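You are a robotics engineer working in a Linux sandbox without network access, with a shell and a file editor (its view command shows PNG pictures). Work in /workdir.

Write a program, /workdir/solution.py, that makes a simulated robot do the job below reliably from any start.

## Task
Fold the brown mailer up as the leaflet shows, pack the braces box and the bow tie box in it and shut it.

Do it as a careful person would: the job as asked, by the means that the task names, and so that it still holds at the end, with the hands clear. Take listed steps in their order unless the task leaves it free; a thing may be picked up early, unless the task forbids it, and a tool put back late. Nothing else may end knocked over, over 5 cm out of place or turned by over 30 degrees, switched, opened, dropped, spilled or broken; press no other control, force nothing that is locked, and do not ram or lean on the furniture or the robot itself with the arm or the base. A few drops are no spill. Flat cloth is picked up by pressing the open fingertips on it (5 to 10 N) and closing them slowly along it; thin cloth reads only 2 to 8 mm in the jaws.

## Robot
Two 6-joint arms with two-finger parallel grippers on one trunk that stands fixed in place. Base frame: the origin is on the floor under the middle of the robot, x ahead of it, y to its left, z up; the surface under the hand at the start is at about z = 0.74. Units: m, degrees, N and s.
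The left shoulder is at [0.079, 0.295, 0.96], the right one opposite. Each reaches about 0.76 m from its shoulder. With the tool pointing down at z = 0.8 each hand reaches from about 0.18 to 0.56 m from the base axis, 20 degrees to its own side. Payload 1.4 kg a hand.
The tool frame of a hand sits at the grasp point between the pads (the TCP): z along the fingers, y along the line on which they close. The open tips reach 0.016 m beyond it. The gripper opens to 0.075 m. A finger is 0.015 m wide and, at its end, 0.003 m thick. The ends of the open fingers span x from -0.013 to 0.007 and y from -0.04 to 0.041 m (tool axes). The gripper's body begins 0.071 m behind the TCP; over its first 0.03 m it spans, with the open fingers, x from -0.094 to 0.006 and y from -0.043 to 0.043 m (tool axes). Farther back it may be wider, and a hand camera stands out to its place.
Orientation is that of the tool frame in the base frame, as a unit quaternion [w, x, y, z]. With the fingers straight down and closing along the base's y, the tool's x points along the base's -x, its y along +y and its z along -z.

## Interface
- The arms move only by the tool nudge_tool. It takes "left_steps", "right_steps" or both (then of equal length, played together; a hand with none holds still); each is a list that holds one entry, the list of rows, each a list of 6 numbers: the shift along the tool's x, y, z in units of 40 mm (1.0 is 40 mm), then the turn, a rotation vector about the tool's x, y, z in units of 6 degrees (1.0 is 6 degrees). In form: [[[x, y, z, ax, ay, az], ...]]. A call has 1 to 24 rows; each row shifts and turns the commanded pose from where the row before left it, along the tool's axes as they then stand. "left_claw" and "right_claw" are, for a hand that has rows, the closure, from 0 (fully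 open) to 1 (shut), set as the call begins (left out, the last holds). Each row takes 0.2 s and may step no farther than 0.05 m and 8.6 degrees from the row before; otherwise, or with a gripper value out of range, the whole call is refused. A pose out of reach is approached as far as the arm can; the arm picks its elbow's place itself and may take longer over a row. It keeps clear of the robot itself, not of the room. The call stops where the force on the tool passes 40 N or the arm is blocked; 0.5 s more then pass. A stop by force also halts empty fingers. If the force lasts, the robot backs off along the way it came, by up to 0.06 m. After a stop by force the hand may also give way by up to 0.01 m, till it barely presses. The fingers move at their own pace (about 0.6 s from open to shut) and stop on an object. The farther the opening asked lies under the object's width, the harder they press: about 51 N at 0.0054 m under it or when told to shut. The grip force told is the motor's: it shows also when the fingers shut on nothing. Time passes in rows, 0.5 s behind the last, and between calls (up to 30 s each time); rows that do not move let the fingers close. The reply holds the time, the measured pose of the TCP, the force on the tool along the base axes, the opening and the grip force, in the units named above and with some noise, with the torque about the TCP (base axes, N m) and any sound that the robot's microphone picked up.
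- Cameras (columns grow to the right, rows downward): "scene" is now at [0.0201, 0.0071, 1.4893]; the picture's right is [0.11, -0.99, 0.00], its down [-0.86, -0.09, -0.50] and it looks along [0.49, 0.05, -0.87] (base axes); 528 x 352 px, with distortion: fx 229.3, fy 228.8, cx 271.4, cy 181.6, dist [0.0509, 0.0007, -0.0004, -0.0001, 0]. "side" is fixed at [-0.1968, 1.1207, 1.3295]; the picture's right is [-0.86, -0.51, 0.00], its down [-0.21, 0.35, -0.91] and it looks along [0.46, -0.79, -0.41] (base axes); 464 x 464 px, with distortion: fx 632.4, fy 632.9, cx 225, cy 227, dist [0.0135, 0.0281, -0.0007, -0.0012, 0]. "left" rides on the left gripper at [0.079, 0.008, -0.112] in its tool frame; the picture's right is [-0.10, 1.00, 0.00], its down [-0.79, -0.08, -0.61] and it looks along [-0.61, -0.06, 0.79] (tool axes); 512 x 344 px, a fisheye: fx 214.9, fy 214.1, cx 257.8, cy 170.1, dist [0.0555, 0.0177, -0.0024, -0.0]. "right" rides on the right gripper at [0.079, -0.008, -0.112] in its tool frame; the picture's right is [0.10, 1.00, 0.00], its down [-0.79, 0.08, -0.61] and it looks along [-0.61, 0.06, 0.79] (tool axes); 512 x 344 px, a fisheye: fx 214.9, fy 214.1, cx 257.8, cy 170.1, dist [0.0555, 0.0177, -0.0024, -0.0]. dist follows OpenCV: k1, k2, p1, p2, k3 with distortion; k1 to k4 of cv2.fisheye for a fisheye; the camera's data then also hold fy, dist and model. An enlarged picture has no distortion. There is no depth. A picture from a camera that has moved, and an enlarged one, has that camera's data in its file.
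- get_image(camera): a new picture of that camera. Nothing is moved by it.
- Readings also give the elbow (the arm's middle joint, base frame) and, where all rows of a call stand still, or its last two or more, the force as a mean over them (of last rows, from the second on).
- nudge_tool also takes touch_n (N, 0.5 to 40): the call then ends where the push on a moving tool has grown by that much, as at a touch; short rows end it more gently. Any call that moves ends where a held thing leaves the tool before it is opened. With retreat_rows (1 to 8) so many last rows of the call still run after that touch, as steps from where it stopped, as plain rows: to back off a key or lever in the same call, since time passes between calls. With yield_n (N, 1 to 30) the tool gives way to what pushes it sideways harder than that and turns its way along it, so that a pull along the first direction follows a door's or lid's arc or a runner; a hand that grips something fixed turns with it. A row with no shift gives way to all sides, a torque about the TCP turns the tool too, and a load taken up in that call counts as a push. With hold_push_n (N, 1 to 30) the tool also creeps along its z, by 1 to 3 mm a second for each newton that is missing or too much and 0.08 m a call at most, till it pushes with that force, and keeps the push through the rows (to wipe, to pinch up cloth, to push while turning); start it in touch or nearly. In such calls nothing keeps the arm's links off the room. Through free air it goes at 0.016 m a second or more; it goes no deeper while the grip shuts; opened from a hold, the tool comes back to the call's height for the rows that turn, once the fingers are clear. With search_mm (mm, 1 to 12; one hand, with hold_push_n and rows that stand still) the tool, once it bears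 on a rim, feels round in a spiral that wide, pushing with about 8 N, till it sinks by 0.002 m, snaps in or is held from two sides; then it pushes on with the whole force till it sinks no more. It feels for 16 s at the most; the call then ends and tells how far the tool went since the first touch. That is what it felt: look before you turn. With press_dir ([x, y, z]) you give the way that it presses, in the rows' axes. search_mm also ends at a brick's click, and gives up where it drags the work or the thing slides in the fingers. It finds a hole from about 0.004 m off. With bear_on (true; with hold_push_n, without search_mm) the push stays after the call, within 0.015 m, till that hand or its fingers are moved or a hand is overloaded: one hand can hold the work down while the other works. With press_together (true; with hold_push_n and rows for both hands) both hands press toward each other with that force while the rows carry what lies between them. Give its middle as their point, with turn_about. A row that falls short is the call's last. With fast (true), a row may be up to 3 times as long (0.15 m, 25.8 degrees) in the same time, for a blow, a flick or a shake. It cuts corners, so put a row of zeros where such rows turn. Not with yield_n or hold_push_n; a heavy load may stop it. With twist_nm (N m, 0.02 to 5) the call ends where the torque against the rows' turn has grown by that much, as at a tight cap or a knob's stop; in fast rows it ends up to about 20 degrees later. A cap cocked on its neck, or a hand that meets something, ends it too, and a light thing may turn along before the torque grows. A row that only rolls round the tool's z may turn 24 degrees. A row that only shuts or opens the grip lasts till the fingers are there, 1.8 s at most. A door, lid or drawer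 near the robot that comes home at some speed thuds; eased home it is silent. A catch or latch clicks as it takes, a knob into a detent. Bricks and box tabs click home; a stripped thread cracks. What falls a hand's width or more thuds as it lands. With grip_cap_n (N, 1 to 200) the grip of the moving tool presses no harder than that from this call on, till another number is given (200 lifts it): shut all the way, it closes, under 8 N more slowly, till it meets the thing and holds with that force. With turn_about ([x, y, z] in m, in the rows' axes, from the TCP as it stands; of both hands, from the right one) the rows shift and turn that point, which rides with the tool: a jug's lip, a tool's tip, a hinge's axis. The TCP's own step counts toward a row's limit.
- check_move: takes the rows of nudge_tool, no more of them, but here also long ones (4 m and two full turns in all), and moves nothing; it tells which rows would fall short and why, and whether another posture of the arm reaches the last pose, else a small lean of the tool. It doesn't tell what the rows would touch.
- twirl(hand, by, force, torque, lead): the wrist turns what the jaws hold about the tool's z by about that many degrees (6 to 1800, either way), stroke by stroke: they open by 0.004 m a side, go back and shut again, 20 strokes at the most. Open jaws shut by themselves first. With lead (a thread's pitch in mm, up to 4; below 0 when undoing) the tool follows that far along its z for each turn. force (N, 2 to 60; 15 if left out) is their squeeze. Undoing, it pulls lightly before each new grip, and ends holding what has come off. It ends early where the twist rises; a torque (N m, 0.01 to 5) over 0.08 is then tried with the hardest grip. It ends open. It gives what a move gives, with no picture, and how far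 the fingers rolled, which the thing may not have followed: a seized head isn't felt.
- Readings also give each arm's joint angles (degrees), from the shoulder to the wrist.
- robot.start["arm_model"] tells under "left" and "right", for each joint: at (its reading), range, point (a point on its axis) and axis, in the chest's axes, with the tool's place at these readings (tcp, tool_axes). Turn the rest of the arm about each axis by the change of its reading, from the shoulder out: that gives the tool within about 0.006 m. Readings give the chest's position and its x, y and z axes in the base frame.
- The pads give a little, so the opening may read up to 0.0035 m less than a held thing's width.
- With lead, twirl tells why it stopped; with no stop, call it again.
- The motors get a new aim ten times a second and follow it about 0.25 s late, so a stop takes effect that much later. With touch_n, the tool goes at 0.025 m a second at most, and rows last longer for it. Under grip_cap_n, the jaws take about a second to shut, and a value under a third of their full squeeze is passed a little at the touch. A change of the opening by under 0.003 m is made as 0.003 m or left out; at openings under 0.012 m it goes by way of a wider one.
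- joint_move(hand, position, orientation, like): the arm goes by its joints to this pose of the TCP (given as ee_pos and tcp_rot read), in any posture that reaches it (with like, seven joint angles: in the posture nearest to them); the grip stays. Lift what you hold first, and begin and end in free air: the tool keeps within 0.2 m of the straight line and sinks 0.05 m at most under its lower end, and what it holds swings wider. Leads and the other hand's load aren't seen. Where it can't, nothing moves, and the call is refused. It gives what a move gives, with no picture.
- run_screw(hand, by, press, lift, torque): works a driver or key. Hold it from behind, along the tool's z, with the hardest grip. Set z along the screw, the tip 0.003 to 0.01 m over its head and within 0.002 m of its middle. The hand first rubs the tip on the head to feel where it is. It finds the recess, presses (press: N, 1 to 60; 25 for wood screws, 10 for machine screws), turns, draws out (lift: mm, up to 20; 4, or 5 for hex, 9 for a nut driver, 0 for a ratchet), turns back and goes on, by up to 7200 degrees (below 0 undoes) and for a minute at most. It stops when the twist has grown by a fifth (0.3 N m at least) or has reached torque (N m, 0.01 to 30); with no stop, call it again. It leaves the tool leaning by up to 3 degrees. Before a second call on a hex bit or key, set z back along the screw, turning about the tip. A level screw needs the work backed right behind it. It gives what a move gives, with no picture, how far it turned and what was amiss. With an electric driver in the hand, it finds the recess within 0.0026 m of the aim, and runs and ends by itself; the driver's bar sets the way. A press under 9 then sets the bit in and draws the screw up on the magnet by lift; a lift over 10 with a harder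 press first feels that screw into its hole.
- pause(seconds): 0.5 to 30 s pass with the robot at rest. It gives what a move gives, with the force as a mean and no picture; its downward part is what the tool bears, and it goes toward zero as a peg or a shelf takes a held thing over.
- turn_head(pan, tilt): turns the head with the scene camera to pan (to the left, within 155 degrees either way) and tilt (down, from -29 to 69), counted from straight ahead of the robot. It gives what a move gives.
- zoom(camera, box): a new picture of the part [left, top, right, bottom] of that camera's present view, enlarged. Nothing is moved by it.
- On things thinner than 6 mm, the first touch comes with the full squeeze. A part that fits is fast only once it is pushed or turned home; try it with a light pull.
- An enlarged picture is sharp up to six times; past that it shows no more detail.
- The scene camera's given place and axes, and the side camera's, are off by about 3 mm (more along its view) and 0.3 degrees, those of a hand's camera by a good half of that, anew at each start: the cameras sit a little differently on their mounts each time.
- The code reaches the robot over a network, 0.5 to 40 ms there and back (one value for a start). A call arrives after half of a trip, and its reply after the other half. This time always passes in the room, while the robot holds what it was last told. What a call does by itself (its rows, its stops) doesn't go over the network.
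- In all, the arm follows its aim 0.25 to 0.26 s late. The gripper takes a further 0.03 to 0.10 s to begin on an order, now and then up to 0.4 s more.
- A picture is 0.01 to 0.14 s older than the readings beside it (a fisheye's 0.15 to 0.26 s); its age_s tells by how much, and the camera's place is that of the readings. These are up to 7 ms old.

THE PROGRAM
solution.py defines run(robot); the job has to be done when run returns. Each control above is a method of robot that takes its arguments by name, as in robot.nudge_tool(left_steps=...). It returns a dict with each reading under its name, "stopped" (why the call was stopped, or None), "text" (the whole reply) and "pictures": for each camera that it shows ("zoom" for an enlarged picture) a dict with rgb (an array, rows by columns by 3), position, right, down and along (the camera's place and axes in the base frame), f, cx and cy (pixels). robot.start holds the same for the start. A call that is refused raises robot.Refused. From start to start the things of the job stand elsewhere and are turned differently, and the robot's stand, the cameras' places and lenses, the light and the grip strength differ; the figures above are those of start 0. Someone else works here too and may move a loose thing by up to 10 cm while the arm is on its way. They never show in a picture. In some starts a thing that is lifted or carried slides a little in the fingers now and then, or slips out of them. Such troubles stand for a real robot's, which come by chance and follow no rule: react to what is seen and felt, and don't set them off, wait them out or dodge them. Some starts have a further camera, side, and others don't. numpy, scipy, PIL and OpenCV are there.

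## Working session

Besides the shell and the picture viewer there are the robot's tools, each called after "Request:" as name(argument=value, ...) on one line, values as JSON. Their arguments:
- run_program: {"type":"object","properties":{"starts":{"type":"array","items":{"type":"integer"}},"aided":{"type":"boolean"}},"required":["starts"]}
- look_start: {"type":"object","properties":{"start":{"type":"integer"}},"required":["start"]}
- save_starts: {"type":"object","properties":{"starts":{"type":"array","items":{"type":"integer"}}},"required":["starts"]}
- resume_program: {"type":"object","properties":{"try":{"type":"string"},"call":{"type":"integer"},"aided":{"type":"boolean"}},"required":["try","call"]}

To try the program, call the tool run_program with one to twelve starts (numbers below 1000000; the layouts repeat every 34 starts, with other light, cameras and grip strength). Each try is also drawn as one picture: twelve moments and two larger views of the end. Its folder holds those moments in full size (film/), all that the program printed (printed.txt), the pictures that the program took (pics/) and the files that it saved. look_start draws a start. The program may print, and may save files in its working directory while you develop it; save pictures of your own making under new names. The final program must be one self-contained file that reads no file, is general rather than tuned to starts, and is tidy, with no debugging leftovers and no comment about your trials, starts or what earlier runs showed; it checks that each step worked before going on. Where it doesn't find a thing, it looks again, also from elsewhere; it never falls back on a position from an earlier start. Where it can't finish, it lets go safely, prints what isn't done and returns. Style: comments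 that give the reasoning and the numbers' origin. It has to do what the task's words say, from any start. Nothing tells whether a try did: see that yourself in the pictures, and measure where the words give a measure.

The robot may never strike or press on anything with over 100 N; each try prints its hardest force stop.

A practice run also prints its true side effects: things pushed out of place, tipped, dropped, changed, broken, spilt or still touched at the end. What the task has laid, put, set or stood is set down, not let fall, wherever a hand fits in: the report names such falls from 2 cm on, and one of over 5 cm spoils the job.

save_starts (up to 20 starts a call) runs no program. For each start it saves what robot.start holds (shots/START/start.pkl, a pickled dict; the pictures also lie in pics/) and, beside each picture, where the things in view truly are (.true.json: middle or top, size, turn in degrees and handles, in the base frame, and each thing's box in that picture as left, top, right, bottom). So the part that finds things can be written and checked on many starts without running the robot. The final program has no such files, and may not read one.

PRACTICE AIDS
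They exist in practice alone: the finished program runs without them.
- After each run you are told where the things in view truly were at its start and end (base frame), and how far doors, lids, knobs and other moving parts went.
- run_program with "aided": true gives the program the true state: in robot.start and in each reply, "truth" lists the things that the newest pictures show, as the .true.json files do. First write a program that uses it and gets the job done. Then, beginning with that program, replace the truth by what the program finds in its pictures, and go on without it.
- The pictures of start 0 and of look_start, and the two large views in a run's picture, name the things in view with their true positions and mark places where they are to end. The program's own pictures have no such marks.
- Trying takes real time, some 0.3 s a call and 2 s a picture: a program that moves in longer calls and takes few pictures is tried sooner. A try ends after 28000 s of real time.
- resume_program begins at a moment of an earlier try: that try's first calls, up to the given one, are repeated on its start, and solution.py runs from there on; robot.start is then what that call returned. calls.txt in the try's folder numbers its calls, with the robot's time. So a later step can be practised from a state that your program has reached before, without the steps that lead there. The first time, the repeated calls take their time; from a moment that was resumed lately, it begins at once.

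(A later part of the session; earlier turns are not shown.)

```bash
cd /workdir; cat src/see.py
```

```text
from arm import *
from mailer import *
# ---
def ramp(value, zero, one):
    return np.clip((value - zero) / (one - zero), 0, 1)


class Camera:
    def __init__(self, picture):
        self.rgb, self.model, self.dist = picture["rgb"], picture.get("model"), picture.get("dist")
        self.f = vec(picture["f"], picture.get("fy", picture["f"]))
        self.centre = vec(picture["cx"], picture["cy"])
        self.pose = Pose(1000 * np.asarray(picture["position"]),
                         square_up(np.c_[picture["right"], picture["down"], picture["along"]]))
        smooth = cv2.GaussianBlur(self.rgb.astype(np.float32), (0, 0), 0.7) + 2
        red, self.green, blue = smooth.transpose(2, 0, 1)
        self.green_red, self.blue_red, blue_green = self.green / red, blue / red, blue / self.green
        # Ratios of channels do not change with the light. Green to red is about 0.5 on the table, 0.8 on the
        # card and 1.0 on white; blue to green is 0.7 on the card, 0.9 on white and 1.4 on the blue box.
        self.table = ramp(self.green_red, 0.68, 0.58)
        other, table_green = 1 - self.table, np.average(self.green, weights=self.table + 1e-6)
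        self.looks_like = {"mailer": other * ramp(blue_green, 0.9, 0.83) * ramp(self.green_red, 1, 0.93),
                           "braces box": other * ramp(blue_green, 0.78, 0.85) * ramp(self.green / table_green, 1.1, 1.5),
                           "bow tie box": other * ramp(blue_green, 1.02, 1.15)}

    def project(self, points, pose=None):
        x, y, z = ((pose or self.pose).inv() * np.atleast_2d(points)).T
        d = self.dist
        if self.model == "fisheye":
            r = np.hypot(x, y) + 1e-9
            t = np.arctan2(r, z)
            k = t * np.polyval([d[3], d[2], d[1], d[0], 1], t * t) / r
            u, v = x * k, y * k
        else:
            u, v = x / np.maximum(z, 1), y / np.maximum(z, 1)
            if d is not None:
                r2 = u * u + v * v
                k = np.polyval([d[4], d[1], d[0], 1], r2)
                u, v = (u * k + 2 * d[2] * u * v + d[3] * (r2 + 2 * u * u),
                        v * k + d[2] * (r2 + 2 * v * v) + 2 * d[3] * u * v)
        return self.centre + self.f * np.c_[u, v]

    def inside(self, uv, border=4):
        return (uv > border).all(-1) & (uv < vec(*self.rgb.shape[1::-1]) - 1 - border).all(-1)

    def sample(self, image, uv):
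        return map_coordinates(image, [uv[..., 1], uv[..., 0]], order=1, mode="nearest")

    def cover(self, shape, pose):
        """The share of each pixel that a shape, a list of convex solids, covers at this pose."""
        mask = np.zeros(self.green.shape, np.uint8)
        uv = np.clip(self.project(pose * np.vstack(shape)), -2000, 2000)
        for part in np.split((16 * uv).astype(np.int32), np.cumsum([len(s) for s in shape[:-1]], dtype=int)):
            cv2.fillConvexPoly(mask, cv2.convexHull(part), 255, cv2.LINE_AA, 4)
        return mask.astype(np.float32) / 255

    def plan(self, image, height):
        """The picture laid out on a level plane, on the grid of PLAN."""
        uv = self.project(np.c_[PLAN.reshape(-1, 2), np.full(PLAN[..., 0].size, height)]).reshape(PLAN.shape)
        return self.sample(image, uv) * self.inside(uv, 1)

    def search(self, name, shape):
        """Where a flat thing lies: the place at which most of its top has its colour and most of its rim is table."""
        height, best = TABLE + shape[0][:, 2].max(), (0, None)
        own, table = self.plan(self.looks_like[name], height), self.plan(self.table, height)
        half = int(max(np.hypot(*s[:, :2].T).max() for s in shape) / GRID) + 7
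        own, table = (np.pad(layer, half).astype(np.float32) for layer in (own, table))
        for yaw in range(0, 360 if len(shape) > 1 else 180, 6):
            top = np.zeros((2 * half + 1, 2 * half + 1), np.float32)
            for part in shape:
                cells = np.round((part @ rot(yaw * UP).T)[:, 1::-1] / GRID + half).astype(np.int32)
                cv2.fillConvexPoly(top, cv2.convexHull(cells), 1)
            rim = cv2.dilate(top, np.ones((11, 11))) - cv2.dilate(top, np.ones((3, 3)))
            score = (cv2.matchTemplate(own - table / 4, top / top.sum(), cv2.TM_CCORR).clip(0)
                     * cv2.matchTemplate(table, rim / rim.sum(), cv2.TM_CCORR))
            if score.max() > best[0]:
                best = score.max(), on_table(*PLAN[np.unravel_index(score.argmax(), score.shape)], yaw)
        return best

    def fit(self, name, place, guess, steps):
        """The numbers for which place(numbers), a shape and its pose, covers most of the thing and least table."""
        gain, guess, steps = self.looks_like[name] - self.table, np.array(guess, float), np.array(steps, float)
        for size in (1, 0.3):
            simplex = size * np.vstack([np.zeros(len(guess)), np.eye(len(guess))])
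            result = minimize(lambda x: -np.vdot(gain, self.cover(*place(guess + x * steps))), simplex[0],
                              method="Nelder-Mead", options=dict(initial_simplex=simplex, xatol=0.02, fatol=3))
            guess = guess + result.x * steps
        return guess


GRID = 4
PLAN = np.stack(np.meshgrid(np.arange(100., 900, GRID), np.arange(-800., 800, GRID), indexing="ij"), -1)

# The straight cuts of the blank's right half, front to back, and its floor slots.
CUTS = [[(11, -116.8), (89.8, -116.8)], [(89.8, -114.8), (116, -113), (141, -98.5), (141, -62.5)],
        [(141, -57.7), (154.3, -57.7)], [(154.3, -54), (218, -50.5), (218, -42)], [(218, -16), (218, 16)],
        [(218, 42), (218, 50.5), (154.3, 54)], [(154.3, 57.7), (141, 57.7)],
        [(141, 62.5), (141, 98.5), (116, 113), (91, 114.8)],
        [(95, 122), (110, 132), (122, 146), (133, 165), (133, 201), (82, 219), (82, 227)],
        [(77, 228), (77, 258)], [(55, 280), (0, 280)],
        [(84, 17.7), (84, 41.2)], [(88, 41.2), (88, 17.7)], [(84, -41.2), (84, -17.7)], [(88, -17.7), (88, -41.2)]]


def outline_samples(spacing=4):
    """Points on the flat blank's upper rim and the rim's direction there (card on the left)."""
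    points, directions = [], []
    for cut in CUTS:
        for a, b in zip(np.array(cut[:-1], float), np.array(cut[1:], float)):
            length, d = np.linalg.norm(b - a), unit(b - a)
            for t in np.linspace(2, length - 2, max(2, int(length / spacing))):
                x, y = a + t * d
                points += [(x, y, CARD), (-x, y, CARD)]
                directions += [(d[0], d[1], 0), (d[0], -d[1], 0)]
    return np.array(points), np.array(directions)


def find_rim(cam, uv, normal, reach):
    """Along each normal, the step from brown card to red table: its offset in px, and whether there is one."""
    t = np.arange(-reach - 3, reach + 3.01, 0.5)
    line = uv[:, None] + normal[:, None] * t[:, None]
    g, gr, br = (cam.sample(image, line) for image in (cam.green, cam.green_red, cam.blue_red))
    card = (gr > 0.68) & (gr < 0.97) & (br > 0.35) & (br < 0.8)
    drop = np.zeros_like(g)
    drop[:, 6:-6] = (g[:, 4:-8] - g[:, 8:-4]) / (g[:, 4:-8] + 10) * (
        card[:, :-12] & card[:, 2:-10] & ((gr[:, 12:] < 0.66) | (gr[:, 10:-2] < 0.66) | (g[:, 10:-2] < 0.55 * g[:, 2:-10])))
    red_beyond = np.cumsum((gr < 0.62)[:, ::-1], 1)[:, ::-1] > 0
    score = drop * red_beyond * np.exp(-0.25 * (t / reach) ** 2)
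    i, k = np.arange(len(uv)), np.clip(score.argmax(1), 3, len(t) - 4)
    near = np.arange(-2, 3)
    w = np.maximum([g[i, k + j - 1] - g[i, k + j + 1] for j in near], 0) ** 2
    return t[k] + 0.5 * near @ w / (w.sum(0) + 1e-9), (score.max(1) > 0.1) & cam.inside(uv)


def nudged(pose, x):
    return Pose(pose.p + x[:3], rot(x[3:]) @ pose.R)


def locate_camera(cam, guess, reaches=(24, 16, 10, 6, 4, 3, 3), samples=outline_samples()):
    """The camera's pose in the flat blank's frame, its information matrix and the counts of fitting and found rim points."""
    points, directions = samples
    x, prior = np.zeros(6), np.diag(1 / vec(10, 10, 10, 3.5, 3.5, 3.5) ** 2)
    for reach in reaches:
        pose = nudged(guess, x)
        uv = cam.project(points, pose)
        along = cam.project(points + directions, pose) - uv
        normal = np.c_[-along[:, 1], along[:, 0]] / np.linalg.norm(along, axis=1)[:, None]
        offset, found = find_rim(cam, uv, normal, reach)
        found &= (pose.inv() * points)[:, 2] > 20
        if found.sum() < 20:
            return guess, np.eye(6), 0, 0
        seen = (uv + normal * offset[:, None])[found]

        def misfit(x):
            return ((cam.project(points[found], nudged(guess, x)) - seen) * normal[found]).sum(1)

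        for scale in (0.3, 0.3, 0.15, 0.15):
            r = misfit(x)
            J = np.array([(misfit(x + 0.01 * e) - r) / 0.01 for e in np.eye(6)]).T
            w = 1 / (1 + (r / (scale * reach)) ** 2)
            information = J.T @ (J * w[:, None])
            x = x - np.linalg.solve(information + 0.15 * reach * prior, J.T @ (w * r) + 0.15 * reach * prior @ x)
    return nudged(guess, x), information, int((np.abs(misfit(x)) < 1).sum()), int(found.sum())


class Sight:
    """A hand camera's picture with the posture it was taken in."""

    def __init__(self, arm, picture):
        self.arm, self.cam, self.q, self.torque = arm, Camera(picture), arm.q, arm.weight_torque(arm.q)
        self.on_tool = arm.chain(arm.q)[0].inv() * self.cam.pose
        self.cam.pose = self.camera_pose(arm.error)

    def camera_pose(self, error):
        mount = Pose(self.on_tool.p + error[6:9], rot(error[9:12]) @ self.on_tool.R)
        return self.arm.true_pose(self.q, error, self.torque) * mount

    def match(self, blank):
        """Fits the flat blank's outline, starting over from turned guesses where the first does not hold."""
        guess, best = blank.inv() * self.camera_pose(self.arm.error), (None, None, 0, 0)
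        for x in np.vstack([np.zeros(3), 3 * np.eye(3), -3 * np.eye(3)]):
            best = max(best, locate_camera(self.cam, nudged(guess, np.r_[0, 0, 0, x])), key=lambda fit: fit[2])
            if best[2] > max(100, 0.85 * best[3]):
                self.on_blank = best[0]
                noise = 0.25 * np.linalg.inv(best[1]) + np.diag(vec(.4, .4, .4, .08, .08, .08) ** 2)
                self.weight = np.linalg.cholesky(np.linalg.inv(noise)).T
                return True
        return False

    def misfit(self, error, blank):
        expected = blank.inv() * self.camera_pose(error)
        return self.weight @ np.r_[self.on_blank.p - expected.p, rotvec(self.on_blank.R @ expected.R.T)]


def calibrate(arms, sights, blank):
    """Both arms' errors and the blank's place from pictures of the blank."""
    n, start = len(ERROR_MEAN), vec(blank.p[0], blank.p[1], blank.yaw)

    def unpack(x):
        return {h: ERROR_MEAN + ERROR_SPREAD * x[i * n:i * n + n] for i, h in enumerate(HANDS)}, on_table(*start + 10 * x[-3:])

    def misfit(x):
        errors, place = unpack(x)
        return np.concatenate([s.misfit(errors[s.arm.name], place) for s in sights] + [x])

    x = np.concatenate([(arms[h].error - ERROR_MEAN) / ERROR_SPREAD for h in HANDS] + [np.zeros(3)])
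    fit = least_squares(misfit, x, method="lm", xtol=1e-3, ftol=1e-3)
    errors, blank = unpack(fit.x)
    for h in HANDS:
        arms[h].error = errors[h]
    return blank, fit.cost
```

```bash
cd /workdir; cat src/job.py
```

```text
from see import *
# ---
SIDE = {"left": -1, "right": 1}  # the sign of each hand's side in the mailer's frame
OTHER = {"left": "right", "right": "left"}
DOWN = np.diag([-1.0, 1.0, -1.0])
BALANCE = Pose((0, 45, 0))  # the point of the flat blank about which it needs least room to turn
# Where a finger may press on the blank's right half, at least 25 mm inside its outline.
FINGER_SPOTS = [(0, -80), (60, -85), (110, -80), (50, 0), (100, 0), (140, 0), (185, 0), (50, 85), (110, 80), (0, 150),
                (50, 150), (100, 175), (40, 200), (40, 245)]


def plan_cells(points):
    return np.round((points[:, :2] - PLAN[0, 0]) / GRID).astype(np.int32)[:, ::-1].copy()


class Job:
    def __init__(self, robot):
        self.hands, self.folds, self.scene_error, self.goods = Hands(robot), {}, Pose(), {}
        self.arms = self.hands.arms

    def rest(self, *hands):
        for hand in hands or HANDS:
            self.hands.jump(hand, self.leaning(hand, vec(300, -440 * SIDE[hand], 1000), 20))

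    def leaning(self, hand, tip, lean):
        """The pose with the finger ends at this place in which the tool leans toward its own shoulder."""
        away = tip - self.arms[hand].points[0]
        R = rot(np.degrees(np.arctan2(away[1], away[0])) * UP) @ rot((0, -lean, 0)) @ DOWN
        return Pose(tip - R @ TIP, R)

    def scene(self, around=None, radius=0):
        """A picture from the head, enlarged to this radius around a point if one is given."""
        if around is None:
            self.wide = cam = Camera(self.hands.call("get_image", camera="scene")["pictures"]["scene"])
        else:
            (u, v), (rows, columns) = self.wide.project(around)[0], self.wide.green.shape
            r = radius * self.wide.f[0] / np.linalg.norm(around - self.wide.pose.p)
            window = np.clip([u - 1.3 * r, v - r, u + 1.3 * r, v + r], 0, [columns, rows] * 2)
            cam = Camera(self.hands.call("zoom", camera="scene", box=window.tolist())["pictures"]["zoom"])
        cam.pose = self.scene_error * cam.pose
        return cam

    def track(self, *creases):
        """Measures where the mailer is now, and the angles of the creases named."""
        cam = self.scene(self.box * (0, 50, 30), 250)

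        def place(x):
            return mailer_shape({**self.folds, **dict(zip(creases, x[3:]))}), on_table(*x[:3])

        guess = [*self.box.p[:2], self.box.yaw] + [self.folds.get(c, 0) for c in creases]
        x = cam.fit("mailer", place, guess, [8, 8, 3] + [10] * len(creases))
        self.box = on_table(*x[:3])
        self.folds.update(zip(creases, x[3:]))
        log('  track', x, T())  # DEV

    def survey(self):
        """Finds the blank, the goods and the free part of the table."""
        self.rest()
        self.hands.call("turn_head", pan=0, tilt=60)
        self.find_blank()
        for name in GOODS:
            self.find_goods(name)
        cam = self.wide
        things = [cam.cover(mailer_shape({}), self.box)] + [cam.cover(goods_shape(n), p) for n, p in self.goods.items()]
        free = cam.plan(np.maximum(cam.table, cv2.dilate(sum(things), np.ones((7, 7)))), TABLE) > 0.5
        self.free = cv2.morphologyEx(free.astype(np.uint8), cv2.MORPH_OPEN, np.ones((5, 5)))
        x, y = PLAN.transpose(2, 0, 1)
        self.near = np.percentile(np.where(self.free, x, 1000).min(0)[abs(y[0]) < 400], 70)
        self.far = np.percentile(np.where(self.free, x, 0).max(0)[abs(y[0]) < 260], 10)
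        log('  near', self.near, 'far', self.far)  # DEV

    def find_blank(self):
        score, self.box = self.scene().search("mailer", mailer_shape({}))
        self.track()

    def find_goods(self, name, cam=None):
        cam, shape = cam or self.scene(), goods_shape(name)
        score, pose = cam.search(name, shape)
        self.goods[name] = on_table(*cam.fit(name, lambda x: (shape, on_table(*x)), [*pose.p[:2], pose.yaw], (6, 6, 4)))
        log('  goods', name, round(score, 2), self.goods[name].p, round(self.goods[name].yaw))  # DEV
        return score > 0.25

    def viewpoints(self, arm, count):
        """Poses over the blank from which the hand's camera sees it, as unlike each other as can be."""
        found = []
        for dx, dy in ((-60, 60), (40, 60), (-60, -40), (40, -40), (0, 0)):
            for yaw in range(-160, 161, 40):
                for tilt in ((0, 0, 0), (0, 35, 0), (35, 0, 0), (-35, 0, 0), (0, -25, 0)):
                    pose = Pose(self.box.p + (dx, dy * arm.side, 110), rot(yaw * UP) @ DOWN @ rot(tilt))
                    eye, sight = pose * (79, 0, -112), pose.R @ (-0.61, 0, 0.79)
                    spot = eye + sight * (TABLE - eye[2]) / min(sight[2], -0.01)
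                    if sight[2] < -0.55 and np.linalg.norm(spot - self.box * (0, 30, 0)) < 120 and (pose * (-44, 0, -190))[0] > 240:
                        q, miss = arm.joints_for(pose, arm.first_guess(pose))
                        if miss < 1 and arm.margin(q) > 8:
                            found.append((q, pose))
        spread = np.array([q for q, _ in found]) * (2, 2, 2, 1, 1, 0.5)
        chosen = [np.linalg.norm(spread - spread.mean(0), axis=1).argmin()]
        while len(chosen) < count:
            chosen.append(np.linalg.norm(spread[:, None] - spread[chosen], axis=2).min(1).argmax())
        return [found[i][1] for i in sorted(chosen, key=lambda i: found[i][0][5])]

    def calibrate(self):
        sights = []
        for hand, arm in self.arms.items():
            for pose in self.viewpoints(arm, 8):
                self.hands.jump(hand, pose)
                sight = self.hand_view(hand)
                if sight.match(self.box):
                    sights.append(sight)
            self.rest(hand)
        box, cost = calibrate(self.arms, sights, self.box)
        log('  cal', len(sights), cost, box.p, box.yaw)  # DEV
        shift, self.box = box * self.box.inv(), box
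        self.scene_error, self.goods = shift * self.scene_error, {n: shift * p for n, p in self.goods.items()}
        self.rest()

    def way(self, hand, point, tilt=0, lean=0, yaw=0, roll=0, push=(0, 0, 0), finger=0):
        """A waypoint in the mailer's frame, given for the right hand and mirrored for the left.

        The tool stands on the point with its camera toward the robot. It then rolls about itself, leans toward the
        robot, tilts toward its own side and swings round toward the robot by yaw. finger is how far outward of the
        middle of the jaws the spot lies that is put on the point.
        """
        s = SIDE[hand]
        R = self.box.R @ rot(-s * yaw * UP) @ rot((0, s * tilt, 0)) @ rot((lean, 0, 0)) @ axes(-UP, (s * sin(roll), -cos(roll), 0))
        tip = self.box * (vec(*point) * (s, 1, 1))
        return Pose(tip - R @ (TIP - (0, s * finger, 0)), R), self.box.R @ (vec(*push) * (s, 1, 1))

    def approach(self, hand, way, gap=0, back=50, up=60):
        """Brings a hand from its rest to a waypoint, from behind and above."""
        self.hands.jump(hand, (way[0] * Pose((0, 0, -back))).shifted((up / 2, 0, up)))
        self.go(hand, way[0] * Pose((0, 0, -10)), way, gap=gap)

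    def withdraw(self, hand, back=50, up=60, **options):
        pose = self.arms[hand].aim
        self.go(hand, pose, pose * Pose((0, 0, -back)), (pose * Pose((0, 0, -back))).shifted((up / 2, 0, up)), **options)
        self.rest(hand)

    def go(self, hand, *ways, gap=None, **options):
        return self.hands.move({hand: list(ways)}, gaps={} if gap is None else {hand: gap}, **options)

    def hand_view(self, hand):
        self.hands.call("pause", seconds=0.5)
        return Sight(self.arms[hand], self.hands.call("get_image", camera=hand)["pictures"][hand])

    # ---- Sliding things about

    def slide(self, strokes):
        """Presses the finger ends on the first of their points and draws them through the others.

        Card grips the fingers no better than it grips the table (both about 0.45), so it follows them only by
        some 70 percent, and pressing harder than 7 N merely jams the leaning tool.
        """
        def way(hand, point, lift=0, push=(0, 0, 0)):
            reach = np.linalg.norm((point - self.arms[hand].points[0])[:2])
            return self.leaning(hand, point + lift * UP, np.interp(reach, (510, 620), (25, 45))), vec(*push)

        for hand, points in strokes.items():
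            self.hands.jump(hand, way(hand, points[0], 110)[0])
        self.hands.move({h: way(h, p[0], 12) for h, p in strokes.items()}, gaps=dict.fromkeys(strokes, 0))
        self.hands.move({h: [way(h, p[0]), way(h, p[0], 0, -6 * UP)]
                         + [way(h, b, 0, 6 * (0.45 * unit(b - a + 1e-6) - UP)) for a, b in zip(p, p[1:])]
                         for h, p in strokes.items()}, step=10)
        self.hands.move({h: [self.arms[h].pose.shifted(z * UP) for z in (15, 110)] for h in strokes}, step=40)
        self.rest(*strokes)

    def can_slide(self, hand, points):
        """Which of these paths (paths by points by 3) a hand can follow with its tool leaning by 25 degrees."""
        away = (points - self.arms[hand].points[0])[..., :2]
        reach = np.linalg.norm(away, axis=-1)
        camera_x = points[..., 0] - 150 * away[..., 0] / reach
        return ((reach > 240) & (reach < 535) & (camera_x > 185) & (points[..., 0] > self.near + 15)).all(-1)

    def blank_strokes(self, goal):
        """The two fingers' paths that bring the blank farthest toward the goal."""
        spots = np.array([(s * x, y, CARD) for x, y in FINGER_SPOTS for s in (1, -1)])
        here, there = self.box * BALANCE, goal * BALANCE
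        best = 0, None
        for share in (1.35, 1, 0.7, 0.5, 0.35, 0.2):
            paths = np.stack([here.towards(there, t) * BALANCE.inv() * spots for t in np.linspace(0, share, 7)], 1)
            left, right = paths[self.can_slide("left", paths)], paths[self.can_slide("right", paths)]
            apart = left[:, None] - right
            span = np.linalg.norm(apart[:, :, 0], axis=-1)
            score = share * np.minimum(span, 330) * (apart[..., 1].min(-1) > 150)
            if score.size and score.max() > best[0]:
                i, j = np.unravel_index(score.argmax(), score.shape)
                best = score.max(), {"left": left[i], "right": right[j]}
        if best[1]:
            return best[1]
        paths = np.stack([here.shifted(t * (there.p - here.p)) * BALANCE.inv() * spots for t in np.linspace(0, 1, 4)], 1)
        for hand in HANDS:
            for path in sorted(paths[self.can_slide(hand, paths)], key=lambda p: np.linalg.norm(p[0] - here.p)):
                return {hand: path}
        raise Stopped("the blank lies out of reach")

    def work_place(self):
        """Lid away from the robot, as near as the hands allow and with the tuck flap short of the leaflet."""
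        return on_table(np.clip(self.far - 300, 350, 375), 0, -90)

    def place_blank(self):
        goal = self.work_place()
        for _ in range(16):
            off = goal.inv() * self.box
            if np.hypot(*off.p[:2]) < 12 and abs(off.yaw) < 4:
                return
            self.slide(self.blank_strokes(goal))
            self.find_blank()
        raise Stopped("the blank could not be slid to the working place")

    # ---- Carrying the goods

    def plan_carry(self, name, targets):
        """The easiest (hand, grasp in the box's frame, target) for the first target that has a fair one."""
        pose = self.goods[name]
        grasps = []
        for hand, arm in self.arms.items():
            for flip in (0, 180):
                for lean in (15, 0, 28, -15, 38, -28):
                    R = rot(flip * UP) @ rot((0, -lean, 0)) @ DOWN
                    grasp = Pose(5 * UP - R @ TIP, R)
                    ease = min(arm.ease((pose * grasp).shifted(z * UP)) for z in (0, 80))
                    if ease > 3:
                        grasps.append((ease, lean, hand, grasp))
        for target, lift in targets:
            rated = [(min(ease, 15, *[self.arms[hand].ease((end * grasp).shifted(z * UP)) for z in (0, lift)])
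                      - abs(lean - 15) / 20, hand, grasp, end)
                     for ease, lean, hand, grasp in grasps for end in (target, target * Pose(R=rot(180 * UP)))]
            best = max(rated, key=lambda r: r[0], default=[0])
            if best[0] > 1:
                return best[1:]

    def pick(self, name, targets):
        for _ in range(5):
            plan = self.plan_carry(name, targets)
            if not plan:
                self.draw_nearer(name)
                continue
            hand, grasp, target = plan
            before = self.goods[name]
            self.hands.jump(hand, (before * grasp).shifted(80 * UP))
            self.go(hand, self.arms[hand].aim, gap=75)
            seen = self.find_goods(name, self.hand_view(hand).cam)
            off = before.inv() * self.goods[name]
            if abs(wrap(off.yaw)) > 90:
                off = off * Pose(R=rot(180 * UP))
            if seen and np.linalg.norm(off.p) < 15 and abs(off.yaw) < 10:
                pose = before * off * grasp
                self.go(hand, pose.shifted(25 * UP))
                self.go(hand, pose, step=6, touch_n=10)
                self.go(hand, self.arms[hand].aim, gap=0, grip_cap_n=20)
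                log('  gap', self.arms[hand].gap)  # DEV
                if self.holds(hand, name):
                    return plan
                self.go(hand, self.arms[hand].aim, gap=75)
                self.go(hand, pose.shifted(80 * UP))
            self.rest(hand)
            self.find_goods(name)
        raise Stopped(f"the {name} could not be picked up")

    def draw_nearer(self, name):
        top = self.goods[name] * (0, 0, GOODS[name][2])
        hand = "left" if top[1] > 0 else "right"
        way = vec(420, -370 * SIDE[hand], top[2]) - top
        self.slide({hand: [top, top + unit(way) * min(110, np.linalg.norm(way))]})
        self.find_goods(name)

    def holds(self, hand, name):
        return abs(self.arms[hand].gap - GOODS[name][1] + 1.5) < 5

    def parking_spots(self, name):
        """Places for a box beside the work, clear of the blank's way there and of the other box, nearest first."""
        goal = self.work_place()
        taken = (self.free == 0).astype(np.uint8)
        taken[(abs(PLAN[..., 1]) < 310) & (PLAN[..., 0] < goal.p[0] + 300)] = 1
        solids = [(self.box * BALANCE).towards(goal * BALANCE, t) * BALANCE.inv() * plate
                  for t in np.linspace(0, 1, 12) for plate in PLATES.values()]
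        for solid in solids + [p * goods_shape(n)[0] for n, p in self.goods.items() if n != name]:
            cv2.fillConvexPoly(taken, cv2.convexHull(plan_cells(solid)), 1)
        room = GRID * cv2.distanceTransform(1 - taken, cv2.DIST_L2, 5)

        def clearance(pose):
            cells = plan_cells(pose * goods_shape(name)[0])
            return room[cells[:, 1].clip(0, len(room) - 1), cells[:, 0].clip(0, room.shape[1] - 1)].min()

        here = self.goods[name]
        if clearance(here) > 20:
            return []
        spots = [on_table(x, y, 0) for x in range(310, 500, 30) for y in range(-560, 561, 15)]
        spots.sort(key=lambda p: np.linalg.norm(p.p - here.p) + 20 * max(0, 35 - clearance(p)))
        return spots[:12]

    def park(self, name):
        spots = self.parking_spots(name)
        if spots:
            hand, grasp, target = self.pick(name, [(spot, 80) for spot in spots])
            self.go(hand, self.arms[hand].aim.shifted(14 * UP), (target * grasp).shifted(14 * UP), step=20)
            self.go(hand, (target * grasp, -2 * UP), step=5)
            self.go(hand, self.arms[hand].aim, gap=75)
            self.go(hand, (target * grasp).shifted(80 * UP))
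            self.rest(hand)
            self.find_goods(name)
```

```bash
cd /workdir; cat src/fold.py dev/harness.py dev/dbg.py dev/dry.py dev/drypatch.py dev/body.py dev/mont.py dev/L
```

```text
from job import *
# ---
def on_panel(panel, point, folds):
    """Where a point of the flat blank's right half lies at these crease angles."""
    return panel_poses(folds)[panel] * point


class Folder(Job):
    def hold(self, hand, point=(35, 0), force=15, **stance):
        """Presses the floor on the table with shut fingers."""
        stance = stance or dict(tilt=25, roll=90)
        self.approach(hand, self.way(hand, (*point, 12), **stance), back=70, up=40)
        self.go(hand, self.way(hand, (*point, CARD), **stance), self.way(hand, (*point, CARD), push=-force * UP, **stance), step=5)

    def wait(self, seconds):
        self.hands.call("pause", seconds=seconds)

    def get_under_side(self, hand):
        """Ends with the edge of a side flap between the jaws, 35 mm up."""
        def edge(out, z, tilt=2, push=(0, 0), gap=0):
            return self.way(hand, (217 + out, 0, z), tilt, lean=15 * min(1, tilt / 30), push=(-push[0], 0, -push[1]), finger=gap / 2 + 2)

        self.approach(hand, edge(6, 20))
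        self.go(hand, edge(4, 5), edge(1, 1.5), edge(0, 0, 2, (2, 2)), edge(0, 0, 2, (4, 4)), edge(0, 0, 2, (4, 4)), step=3)
        self.go(hand, edge(0, 0, 2, (4, 0)), edge(-1, 20, -4, (4, 0)), step=3)
        log('  lifted', T('ro', 'rt', 'ri', 'lo', 'lt', 'li'))  # DEV
        self.go(hand, edge(0, 3, 2, (3, 0)), edge(6, 2), edge(10, 10), step=3)
        self.go(hand, edge(16, 20, 55, gap=14), gap=14)
        self.go(hand, edge(12, 3, 55, gap=14), *[edge(8, 0, 55, (0, 2), 14)] * 2)
        self.go(hand, edge(-16, 0, 55, (0, 2), 14), step=2)
        self.go(hand, edge(-28, 31, 55, gap=14), step=5)
        log('  under', T('ro', 'rt', 'ri', 'lo', 'lt', 'li'))  # DEV

    def hoist(self, twist, shift, reach_under):
        """The right hand lifts the blank by its side flap while the left gets a finger under it."""
        self.hold("left")
        self.get_under_side("right")
        grip = self.way("right", (189, 0, 36), 55, 15)[0]
        self.go("right", grip, gap=0, grip_cap_n=200)
        self.withdraw("left")
        pivot = self.box * (0, -np.sign(twist) * 57, 0)
        move = Pose(self.box.R @ (0, shift, 0))
        self.go("right", (move * turn_about(pivot, self.box.R @ (twist, 0, 0)) * grip).shifted(8 * UP), step=8, turn=2)
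        self.box = move * self.box
        snap('s_hoist%d' % shift)  # DEV
        log('  hoisted', T('F', 'B', 'lid', 'ro', 'rt', 'ri', 'lo'))  # DEV
        reach_under()
        self.go("right", move * grip, step=8, turn=2)
        self.go("right", move * grip, gap=14)
        self.go("right", self.way("right", (200, 0, 8), 55, 15, finger=9), self.way("right", (232, 0, 8), 55, 15, finger=9), step=8)
        self.withdraw("right")
        self.hold("right")
        snap('s_under%d' % shift)  # DEV
        log('  lowered', T('F', 'B', 'lid', 'lw', 'lfe', 'ro', 'rt', 'ri', 'lo'))  # DEV

    def raise_back(self):
        def under(angle, x):
            return self.way("left", on_panel("lid", (x, 158, -2), {"back": angle, "lid": angle / 10}), 55, yaw=25 - angle / 4, finger=2)

        def reach_under():
            self.approach("left", self.way("left", (160, 135, 5), 55, yaw=25, finger=2))
            self.go("left", self.way("left", (105, 158, 4), 55, yaw=25, finger=2), step=10)

        self.hoist(12, 0, reach_under)
        self.go("left", under(8, 100), under(20, 85), *[under(a, 75) for a in range(30, 81, 10)], step=8)
        self.wait(2)
        snap('s_back1')  # DEV
        log('  raised', T('B', 'lid', 'lw', 'lbe'))  # DEV
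        self.go("left", under(60, 75), under(35, 90), under(30, 160), step=15)
        self.withdraw("left")
        self.withdraw("right")
        self.folds["back"] = 35
        self.track("back")

    def bend_back(self):
        def behind(angle, x=62):
            return self.way("left", on_panel("lid", (x, 215, -6), {"back": angle, "lid": 14 * ramp(angle - start, 0, 20)}), 55, yaw=20 - angle / 7)

        start = self.folds["back"]
        self.hold("right", (75, -32), 12, tilt=56, yaw=24)
        self.approach("left", behind(start - 10, 160))
        self.go("left", *[behind(a) for a in np.linspace(start - 10, 136, 12)], step=12)
        self.wait(8)
        snap('s_back2')  # DEV
        log('  bent', T('B', 'lid', 'lw', 'rw', 'rbe'))  # DEV
        self.go("left", *[behind(a) for a in (120, 100, 80, 65)], behind(65, 150), step=20)
        self.withdraw("left")
        self.withdraw("right")
        self.folds["back"] = 80
        self.track("back")

    def fold_front(self):
        def under(angle):
            return self.way("left", on_panel("front", (70, -100, -3), {"front": angle}), 55, yaw=22, finger=1)

        def reach_under():
            self.approach("left", self.way("left", (150, -108, 5), 55, yaw=22, finger=2))
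            self.go("left", self.way("left", (70, -100, 4), 55, yaw=22, finger=2), step=10)

        self.hoist(-14, 420 - self.box.p[0], reach_under)
        self.go("left", *[under(a) for a in np.linspace(15, 137, 12)], step=6)
        self.wait(8)
        snap('s_front')  # DEV
        log('  bent', T('F', 'lfe', 'rfe'))  # DEV
        self.go("left", *[under(a) for a in (120, 100, 80, 70)], step=15)
        self.withdraw("left")
        self.withdraw("right")
        self.folds["front"] = 80
        self.track("front", "back")
import sys,os,pickle,re,builtins; sys.path[:0]=['/workdir/src','/workdir/dev']
import dbg
from dbg import log,Spy,start_no
from fold import *
def drive(robot,steps,resume=None):
    """steps: names of Job methods or functions of the job; resume=(try,checkpoint)"""
    r=Spy(robot); builtins.log=log; builtins.R=r
    if resume:
        n,j=pickle.load(open(f'/workdir/runs/{resume[0]}/ck_{resume[1]}.pkl','rb')); r.n=n; j.hands.robot=r
        if 'dry' in os.getcwd(): robot.load(j)
    else: j=Folder(r)
    builtins.J=j
    if 'dry' in os.getcwd():
        import drypatch; drypatch.patch(Job)
    for st in steps:
        f,a=(st[0],st[1:]) if isinstance(st,tuple) else (st,())
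        name='_'.join([f if isinstance(f,str) else f.__name__,*map(str,a)]).replace(' ','')
        try: getattr(j,f)(*a) if isinstance(f,str) else f(j,*a)
        except Stopped as e:
            import traceback; log('STOPPED',name,e,[f'{x.name}:{x.lineno}' for x in traceback.extract_tb(e.__traceback__)][1:-1]); 
            if 'dry' in os.getcwd(): print('STOPPED',name,e,[f'{x.name}:{x.lineno}' for x in traceback.extract_tb(e.__traceback__)][1:-1])
            return
        j.hands.robot=None; pickle.dump((r.n,j),open(f'ck_{name}.pkl','wb')); j.hands.robot=r
        log('==',name,'call',r.n,'t',round(r.last.get('time',0)))
def T(*ks):
    t=R.T.get('brown mailer')
    return (f"[{t['centre'][0]*1000:.0f},{t['centre'][1]*1000:.0f},{t['centre'][2]*1000-741:.0f} y{t['yaw']:.0f} t{t['tilt']}] " if t else '')+' '.join(f"{k}={R.a(k):.0f}" for k in ks if any(dbg.AB.get(n)==k for n in R.T))
def snap(name,cam='side',P=(0,0,50),rad=170):
    if 'dry' not in os.getcwd(): R.snap(cam,None if cam in HANDS else J.box*vec(*P),rad,name)
builtins.T=T; builtins.snap=snap
import sys,os,json,pickle,re; sys.path.insert(0,'/workdir/src')
from see import *
np.set_printoptions(precision=1,suppress=True,linewidth=200)
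LOG=open('log.txt','w')
def log(*a): print(*a,file=LOG,flush=True)
AB={'front wall':'F','back wall':'B','lid':'lid','tuck flap':'tuck'}
for s_,c_ in (('left','l'),('right','r')):
    for n_,a_ in (('front ear','fe'),('back ear','be'),('outer wall','o'),('wall top','t'),('inner wall','i'),('lid wing','w')): AB[s_+' '+n_]=c_+a_
class Spy:
    """wraps the robot: keeps truth, logs odd replies"""
    def __init__(s,r):
        s.r=r; s.start={**pickle.load(open(f'/workdir/shots/{start_no()%34}/start.pkl','rb')),**r.start} if 'arm_model' not in r.start else r.start; s.Refused=r.Refused; s.n=0; s.T={}; s.seen=[]; s.note(r.start); s.cams={}; s.last=r.start
    def note(s,r):
        if 'truth' in r:
            s.seen=[t['name'].replace('brown mailer ','') for t in r['truth']]
            s.T.update(zip(s.seen,r['truth']))
    def __getattr__(s,name):
        def f(**k):
            s.n+=1; r=getattr(s.r,name)(**k); s.note(r)
            if name in('nudge_tool','joint_move','pause'):
                s.last=r
                ex=[l for l in r['text'].split('\n') if l.strip() and not l.startswith(('time','left_','right_','chest','head','left joints','right joints','stops so far'))]
                if ex or r['stopped']: log('   >>',s.n,r['stopped'],ex)
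            return r
        return f
    def A(s,*ks):
        d={AB[n]:s.T[n]['now'] for n in s.seen if n in AB}
        return ' '.join(f"{k}={d[k]:.0f}" if k in d else k+'=?' for k in (ks or sorted(d)))
    def a(s,k):
        return [s.T[n]['now'] for n in s.T if AB.get(n)==k][0]
    def box(s):
        t=s.T['brown mailer']; return f"c={np.array(t['centre'])*1000} yaw={t['yaw']} tilt={t['tilt']}"
    def snap(s,cam,P=None,rad=150,name=None):
        if cam not in s.cams or P is None or cam in HANDS: p=s.get_image(camera=cam)['pictures'][cam]; s.cams[cam]=Camera(p)
        if P is not None:
            c=s.cams[cam]; u,v=c.project(P)[0]; r=rad*c.f[0]/np.linalg.norm(P-c.pose.p); H,W=c.rgb.shape[:2]; w=r*W/H
            p=s.zoom(camera=cam,box=[float(max(0,u-w)),float(max(0,v-r)),float(min(W,u+w)),float(min(H,v+r))])['pictures']['zoom']
        if name: cv2.imwrite(name+'.png',p['rgb'][:,:,::-1])
        return p
def start_no(): return int(re.search(r'start(\d+)',os.getcwd()).group(1))
DOWN=np.diag([-1.,1,-1])
def rest(h): return Pose((300,420*(1 if h=='left' else -1),1000),DOWN)
def views(arm,B,n=8):
    C=[]
    for dx,dy in ((-60,60),(40,60),(-60,-40),(40,-40),(0,0)):
        for yaw in range(-160,161,40):
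            for tilt in ((0,0),(0,35),(35,0),(-35,0),(0,-25)):
                R=rot((0,0,yaw))@DOWN@rot((*tilt,0)); P=Pose(B.p+(dx,dy*arm.side,110),R)
                c=P*(79,0,-112); al=R@(-0.61,0,0.79)
                if al[2]>-0.55 or np.linalg.norm(c+al*(TABLE-c[2])/al[2]-B*(0,30,0))>120 or (P*(-44,0,-190))[0]<240: continue
                q,miss=arm.joints_for(P,arm.first_guess(P))
                if miss<1 and arm.margin(q)>8: C.append((q,P))
    Q=np.array([c[0] for c in C])*(2,2,2,1,1,.5); I=[int(np.argmin(np.linalg.norm(Q-Q.mean(0),axis=1)))]
    while len(I)<n: I.append(int(np.argmax(np.linalg.norm(Q[:,None]-Q[I],axis=2).min(1))))
    return [C[i][1] for i in sorted(I,key=lambda i:C[i][0][5])]
def setup(robot):
    r=Spy(robot); H=Hands(r); f=f'/workdir/dev/cal{start_no()}.pkl'
    for h in HANDS: H.jump(h,rest(h))
    if 'dry' in os.getcwd() and not os.path.exists(f):
        t=r.T['brown mailer']; return r,H,on_table(t['centre'][0]*1000,t['centre'][1]*1000,t['yaw'])
    if not os.path.exists(f):
        t=r.T['brown mailer']; B=on_table(t['centre'][0]*1000,t['centre'][1]*1000,t['yaw']); S=[]
        for h in HANDS:
            for P in views(H.arms[h],B):
                H.jump(h,P); H.call('pause',seconds=0.5); s=Sight(H.arms[h],H.call('get_image',camera=h)['pictures'][h])
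                if s.match(B): S.append(s)
            H.jump(h,rest(h))
        B,cost=calibrate(H.arms,S,B); log('cal',len(S),cost,B.p,B.yaw)
        pickle.dump(({h:H.arms[h].error for h in HANDS},B),open(f,'wb'))
    e,B=pickle.load(open(f,'rb'))
    for h in HANDS: H.arms[h].error=e[h]; H.jump(h,rest(h))
    return r,H,B
TIP=vec(1.5,0,16)
def at(B,p,z,x,off=TIP):
    R=B.R@axes(z,x); return Pose(B*p-R@vec(*off),R)
def where(H,h,B,off=TIP): return B.inv()*(H.arms[h].pose*vec(*off))
"""dry run of solution.py against a perfect kinematic robot (reach check only)"""
import sys,os,pickle,runpy; sys.path.insert(0,'/workdir/src')
sys.path.insert(0,'/workdir/dev')
from body import *
import inspect
n=int(sys.argv[1]); d=f'/tmp/dry_start{n}'; os.makedirs(d,exist_ok=True); os.chdir(d)
SEEN=set(); HM=float(os.environ.get('HM',25))
class Dry:
    Refused=Exception
    def __init__(s):
        s.start=pickle.load(open(f'/workdir/shots/{n}/start.pkl','rb')); s.A={h:Arm(h,s.start) for h in HANDS}
        import json; T=json.load(open(f'/workdir/shots/{n}/pics/000_scene.true.json')); s.start['truth']=T if isinstance(T,list) else T['things']
        s.state=dict(s.start,stopped=None,text='')
        for a in s.A.values(): a.read(s.start)
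    def load(s,j):
        for h in HANDS: s.A[h].error=j.arms[h].error; s.A[h].gap=j.arms[h].gap; s.put(h,j.arms[h].command,j.arms[h].q); s.state[h+'_finger_gap']=j.arms[h].gap/1000
    def put(s,h,P,q=None):
        a=s.A[h]; a.q=a.solve(P,a.q if q is None else q)[0]; a.reading=P; x,y,z,w=Rotation.from_matrix(P.R).as_quat()
        s.state.update({h+'_ee_pos':P.p/1000,h+'_tcp_rot':[w,x,y,z],h+'_joint angles':np.insert(a.q,2,0)})
    def joint_move(s,hand,position,orientation,like):
        w,x,y,z=orientation; q=np.array(like)[JOINTS]
        if s.A[hand].margin(q)<0: print('JUMP out of range',hand,q.round())
        s.put(hand,Pose(1000*vec(*position),Rotation.from_quat([x,y,z,w]).as_matrix()),q); return s.state
    def nudge_tool(s,**k):
        for h in HANDS:
            if h+'_claw' in k: s.A[h].gap=75*(1-k[h+'_claw']); s.state[h+'_finger_gap']=s.A[h].gap/1000
        n=max(len(k.get(h+'_steps',[[]])[0]) for h in HANDS); worst={}
        for i in range(n):
            for h in HANDS:
                if h+'_steps' in k: row=k[h+'_steps'][0][i]; s.put(h,s.A[h].reading*Pose(40*vec(*row[:3]),rot(6*vec(*row[3:]))))
            if i%3==0 or i==n-1:
                c=clear({h:cloud(s.A[h],s.A[h].q,s.A[h].gap) for h in HANDS}); c.update({h[0]+'joint':2.5*min(s.A[h].margin(s.A[h].q),s.A[h].q[2]-32) for h in HANDS})
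                for a,b in c.items(): worst[a]=min(worst.get(a,1e9),b)
        bad={a:round(b/(2.5 if 'joint' in a else 1)) for a,b in worst.items() if b<(-15 if 'table' in a else HM if a=='hands' else 15)}
        if bad:
            ln='/'.join(f'{f.function}:{f.lineno}' for f in inspect.stack()[::-1] if f.filename.endswith(('solution.py','job.py','fold.py')))
            if (ln,tuple(bad)) not in SEEN: print(ln,bad); SEEN.add((ln,tuple(bad)))
        return s.state
    def zoom(s,**k): return dict(s.state,pictures={'zoom':s.start['pictures']['scene']})
    def __getattr__(s,name): return lambda **k:s.state
runpy.run_path('/workdir/solution.py')['run'](Dry()); print('dry ok')

import os
from fold import *
def patch(Job):
    Job.track=lambda s,*a,**k:None
    def cal(s): s.box=on_table(float(os.environ.get('X',355)),0,-90)
    for k in ('survey','calibrate','place_blank'): setattr(Job,k,cal)
    Job.park=lambda s,n:None
import sys; sys.path.insert(0,'/workdir/src')
from see import *
from scipy.spatial import cKDTree
def _box(a,b,s=9):
    g=np.stack(np.meshgrid(*[np.linspace(u,v,max(2,int((v-u)/s)+1)) for u,v in zip(a,b)],indexing='ij'),-1).reshape(-1,3)
    return g[(np.isclose(g,a)|np.isclose(g,b)).any(1)]
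_F=np.array([(x,y,z) for z in np.linspace(16,-70,16) for x in np.linspace(np.interp(-z,[-16,32,55,70],[-4,-46,-90,-92]),7,int(3+(16-z)/10)) for y in (0,np.interp(-z,[-16,12,54],[2,6.5,24]))])
_A=np.radians(np.arange(0,360,20))
_REST=np.vstack([_box((-94,-43,-101),(6,43,-71)),[(-44+30*np.cos(a),30*np.sin(a),z) for a in _A for z in range(-190,-100,10)],_box((68,-20,-134),(100,20,-102)),_box((-15,-6,-132),(70,6,-120))])
def hand_points(gap): return np.vstack([_F+(0,gap/2,0),_F*(1,-1,1)-(0,gap/2,0),_REST])
_S=np.array([unit(v) for v in np.random.default_rng(0).normal(size=(120,3))])
def cloud(arm,q,gap):
    T=arm.true_pose(q); _,A,P=arm.chain(q)
    return np.vstack([T*hand_points(gap),P[4]+50*_S,P[3]+45*_S]+[P[2]+t*(P[3]-P[2])+40*_S[:50] for t in np.linspace(0,1,8)])
NF=2*len(_F); TIPS=np.r_[_F[:,2],_F[:,2]]>0
def clear(C):
    out={'hands':cKDTree(C['left']).query(C['right'])[0].min()}
    for h in HANDS:
        c=C[h]; out[h[0]+'table']=np.r_[c[:NF][~TIPS,2],c[NF:,2]].min()-TABLE
        out[h[0]+'plat']=np.hypot(np.maximum(c[:,0]-160,0),np.maximum(np.abs(c[:,2]-867)-33,0)).min()
    return out
from mailer import *
def _fill(o,s=5):
    g=np.stack(np.meshgrid(np.arange(o[:,0].min(),o[:,0].max(),s),np.arange(o[:,1].min(),o[:,1].max(),s)),-1).reshape(-1,2)
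    g=[p for p in g if cv2.pointPolygonTest(o.astype(np.float32),tuple(map(float,p)),False)>=0]
    g+=[a+t*(b-a) for a,b in zip(o,np.roll(o,-1,0)) for t in np.linspace(0,1,int(np.linalg.norm(b-a)/3)+2)]
    return np.c_[np.array(g),np.full(len(g),1.5)]
FILL={k:_fill(p[3]) for k,p in PANELS.items()}
def card_cloud(folds,names=None):
    T=panel_poses(folds); return np.vstack([T[k]*FILL[k] for k in (names or PANELS)])
START=__import__('pickle').load(open('/workdir/shots/33/start.pkl','rb'))
ARMS={h:Arm(h,START) for h in HANDS}
def tool(B,p,back,cam,off=(1.5,0,16)):
    R=B.R@axes(-vec(*back),cam); return Pose(B*vec(*p)-R@vec(*off),R)
def orient(tilt,yaw,roll):
    """tilt from vertical toward +x, then yaw (positive: back end toward the robot), roll about the tool"""
    R=rot((0,0,-yaw))@rot((0,tilt,0))@rot((0,0,yaw*0+roll)); return R@UP,R@vec(0,-1,0)
def rate(B,P,trees,gap=0,hand='right',skip=28):
    a=ARMS[hand]; q,miss=a.joints_for(P,a.first_guess(P))
    if miss>1: return None
    c=cloud(a,q,gap); m=np.ones(len(c),bool); m[:NF]=np.r_[_F[:,2],_F[:,2]]<16-skip
    return dict(j=min(a.margin(q),q[2]-30),tab=c[NF:,2].min()-TABLE,plat=np.hypot(np.maximum(c[:,0]-160,0),np.maximum(np.abs(c[:,2]-867)-33,0)).min(),
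                card=min(t.query(B.inv()*c[m])[0].min() for t in trees) if trees else 99,q=q)
def show(res,n=8):
    for sc,k,r in sorted(res,key=lambda x:-x[0])[:n]: print(round(sc),k,{a:np.round(b).astype(int).tolist() for a,b in r.items()})
import sys,glob,cv2,numpy as np,os
# usage: mont.py out cols scale pattern...   (patterns relative to newest run unless they hold a /)
out,cols,sc=sys.argv[1],int(sys.argv[2]),float(sys.argv[3])
run=sorted(glob.glob('/workdir/runs/*'),key=lambda d:int(os.path.basename(d).split('_')[0]))[-1]
fs=[]
for p in sys.argv[4:]: fs+=sorted(glob.glob(p if p.startswith(('/','runs')) else run+'/'+p))
ims=[]
for f in fs:
    im=cv2.imread(f); W,H=int(528*sc),int(354*sc); k=min(W/im.shape[1],H/im.shape[0]); im=cv2.resize(im,None,fx=k,fy=k,interpolation=cv2.INTER_CUBIC if k>1 else cv2.INTER_AREA)
    if os.environ.get('G'): im=(255*(im/255.)**float(os.environ['G'])).astype(np.uint8)
    c=np.zeros((H,W,3),np.uint8); c[:im.shape[0],:im.shape[1]]=im[:H,:W]
    cv2.putText(c,(os.path.basename(os.path.dirname(f))+' ' if os.environ.get('D') else '')+os.path.basename(f)[:-4],(4,14),0,0.45,(0,255,255),1); ims.append(c)
while len(ims)%cols: ims.append(np.zeros_like(ims[0]))
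cv2.imwrite('/workdir/v/'+out+'.png',np.vstack([np.hstack(ims[i:i+cols]) for i in range(0,len(ims),cols)])); print(run,len(fs))
#!/bin/bash
cd /workdir; d=$(ls -d runs/* | sort -t/ -k2 -n | tail -1); cat $d/log.txt | cut -c1-${W:-220}; grep -A12 Traceback $d/printed.txt
```

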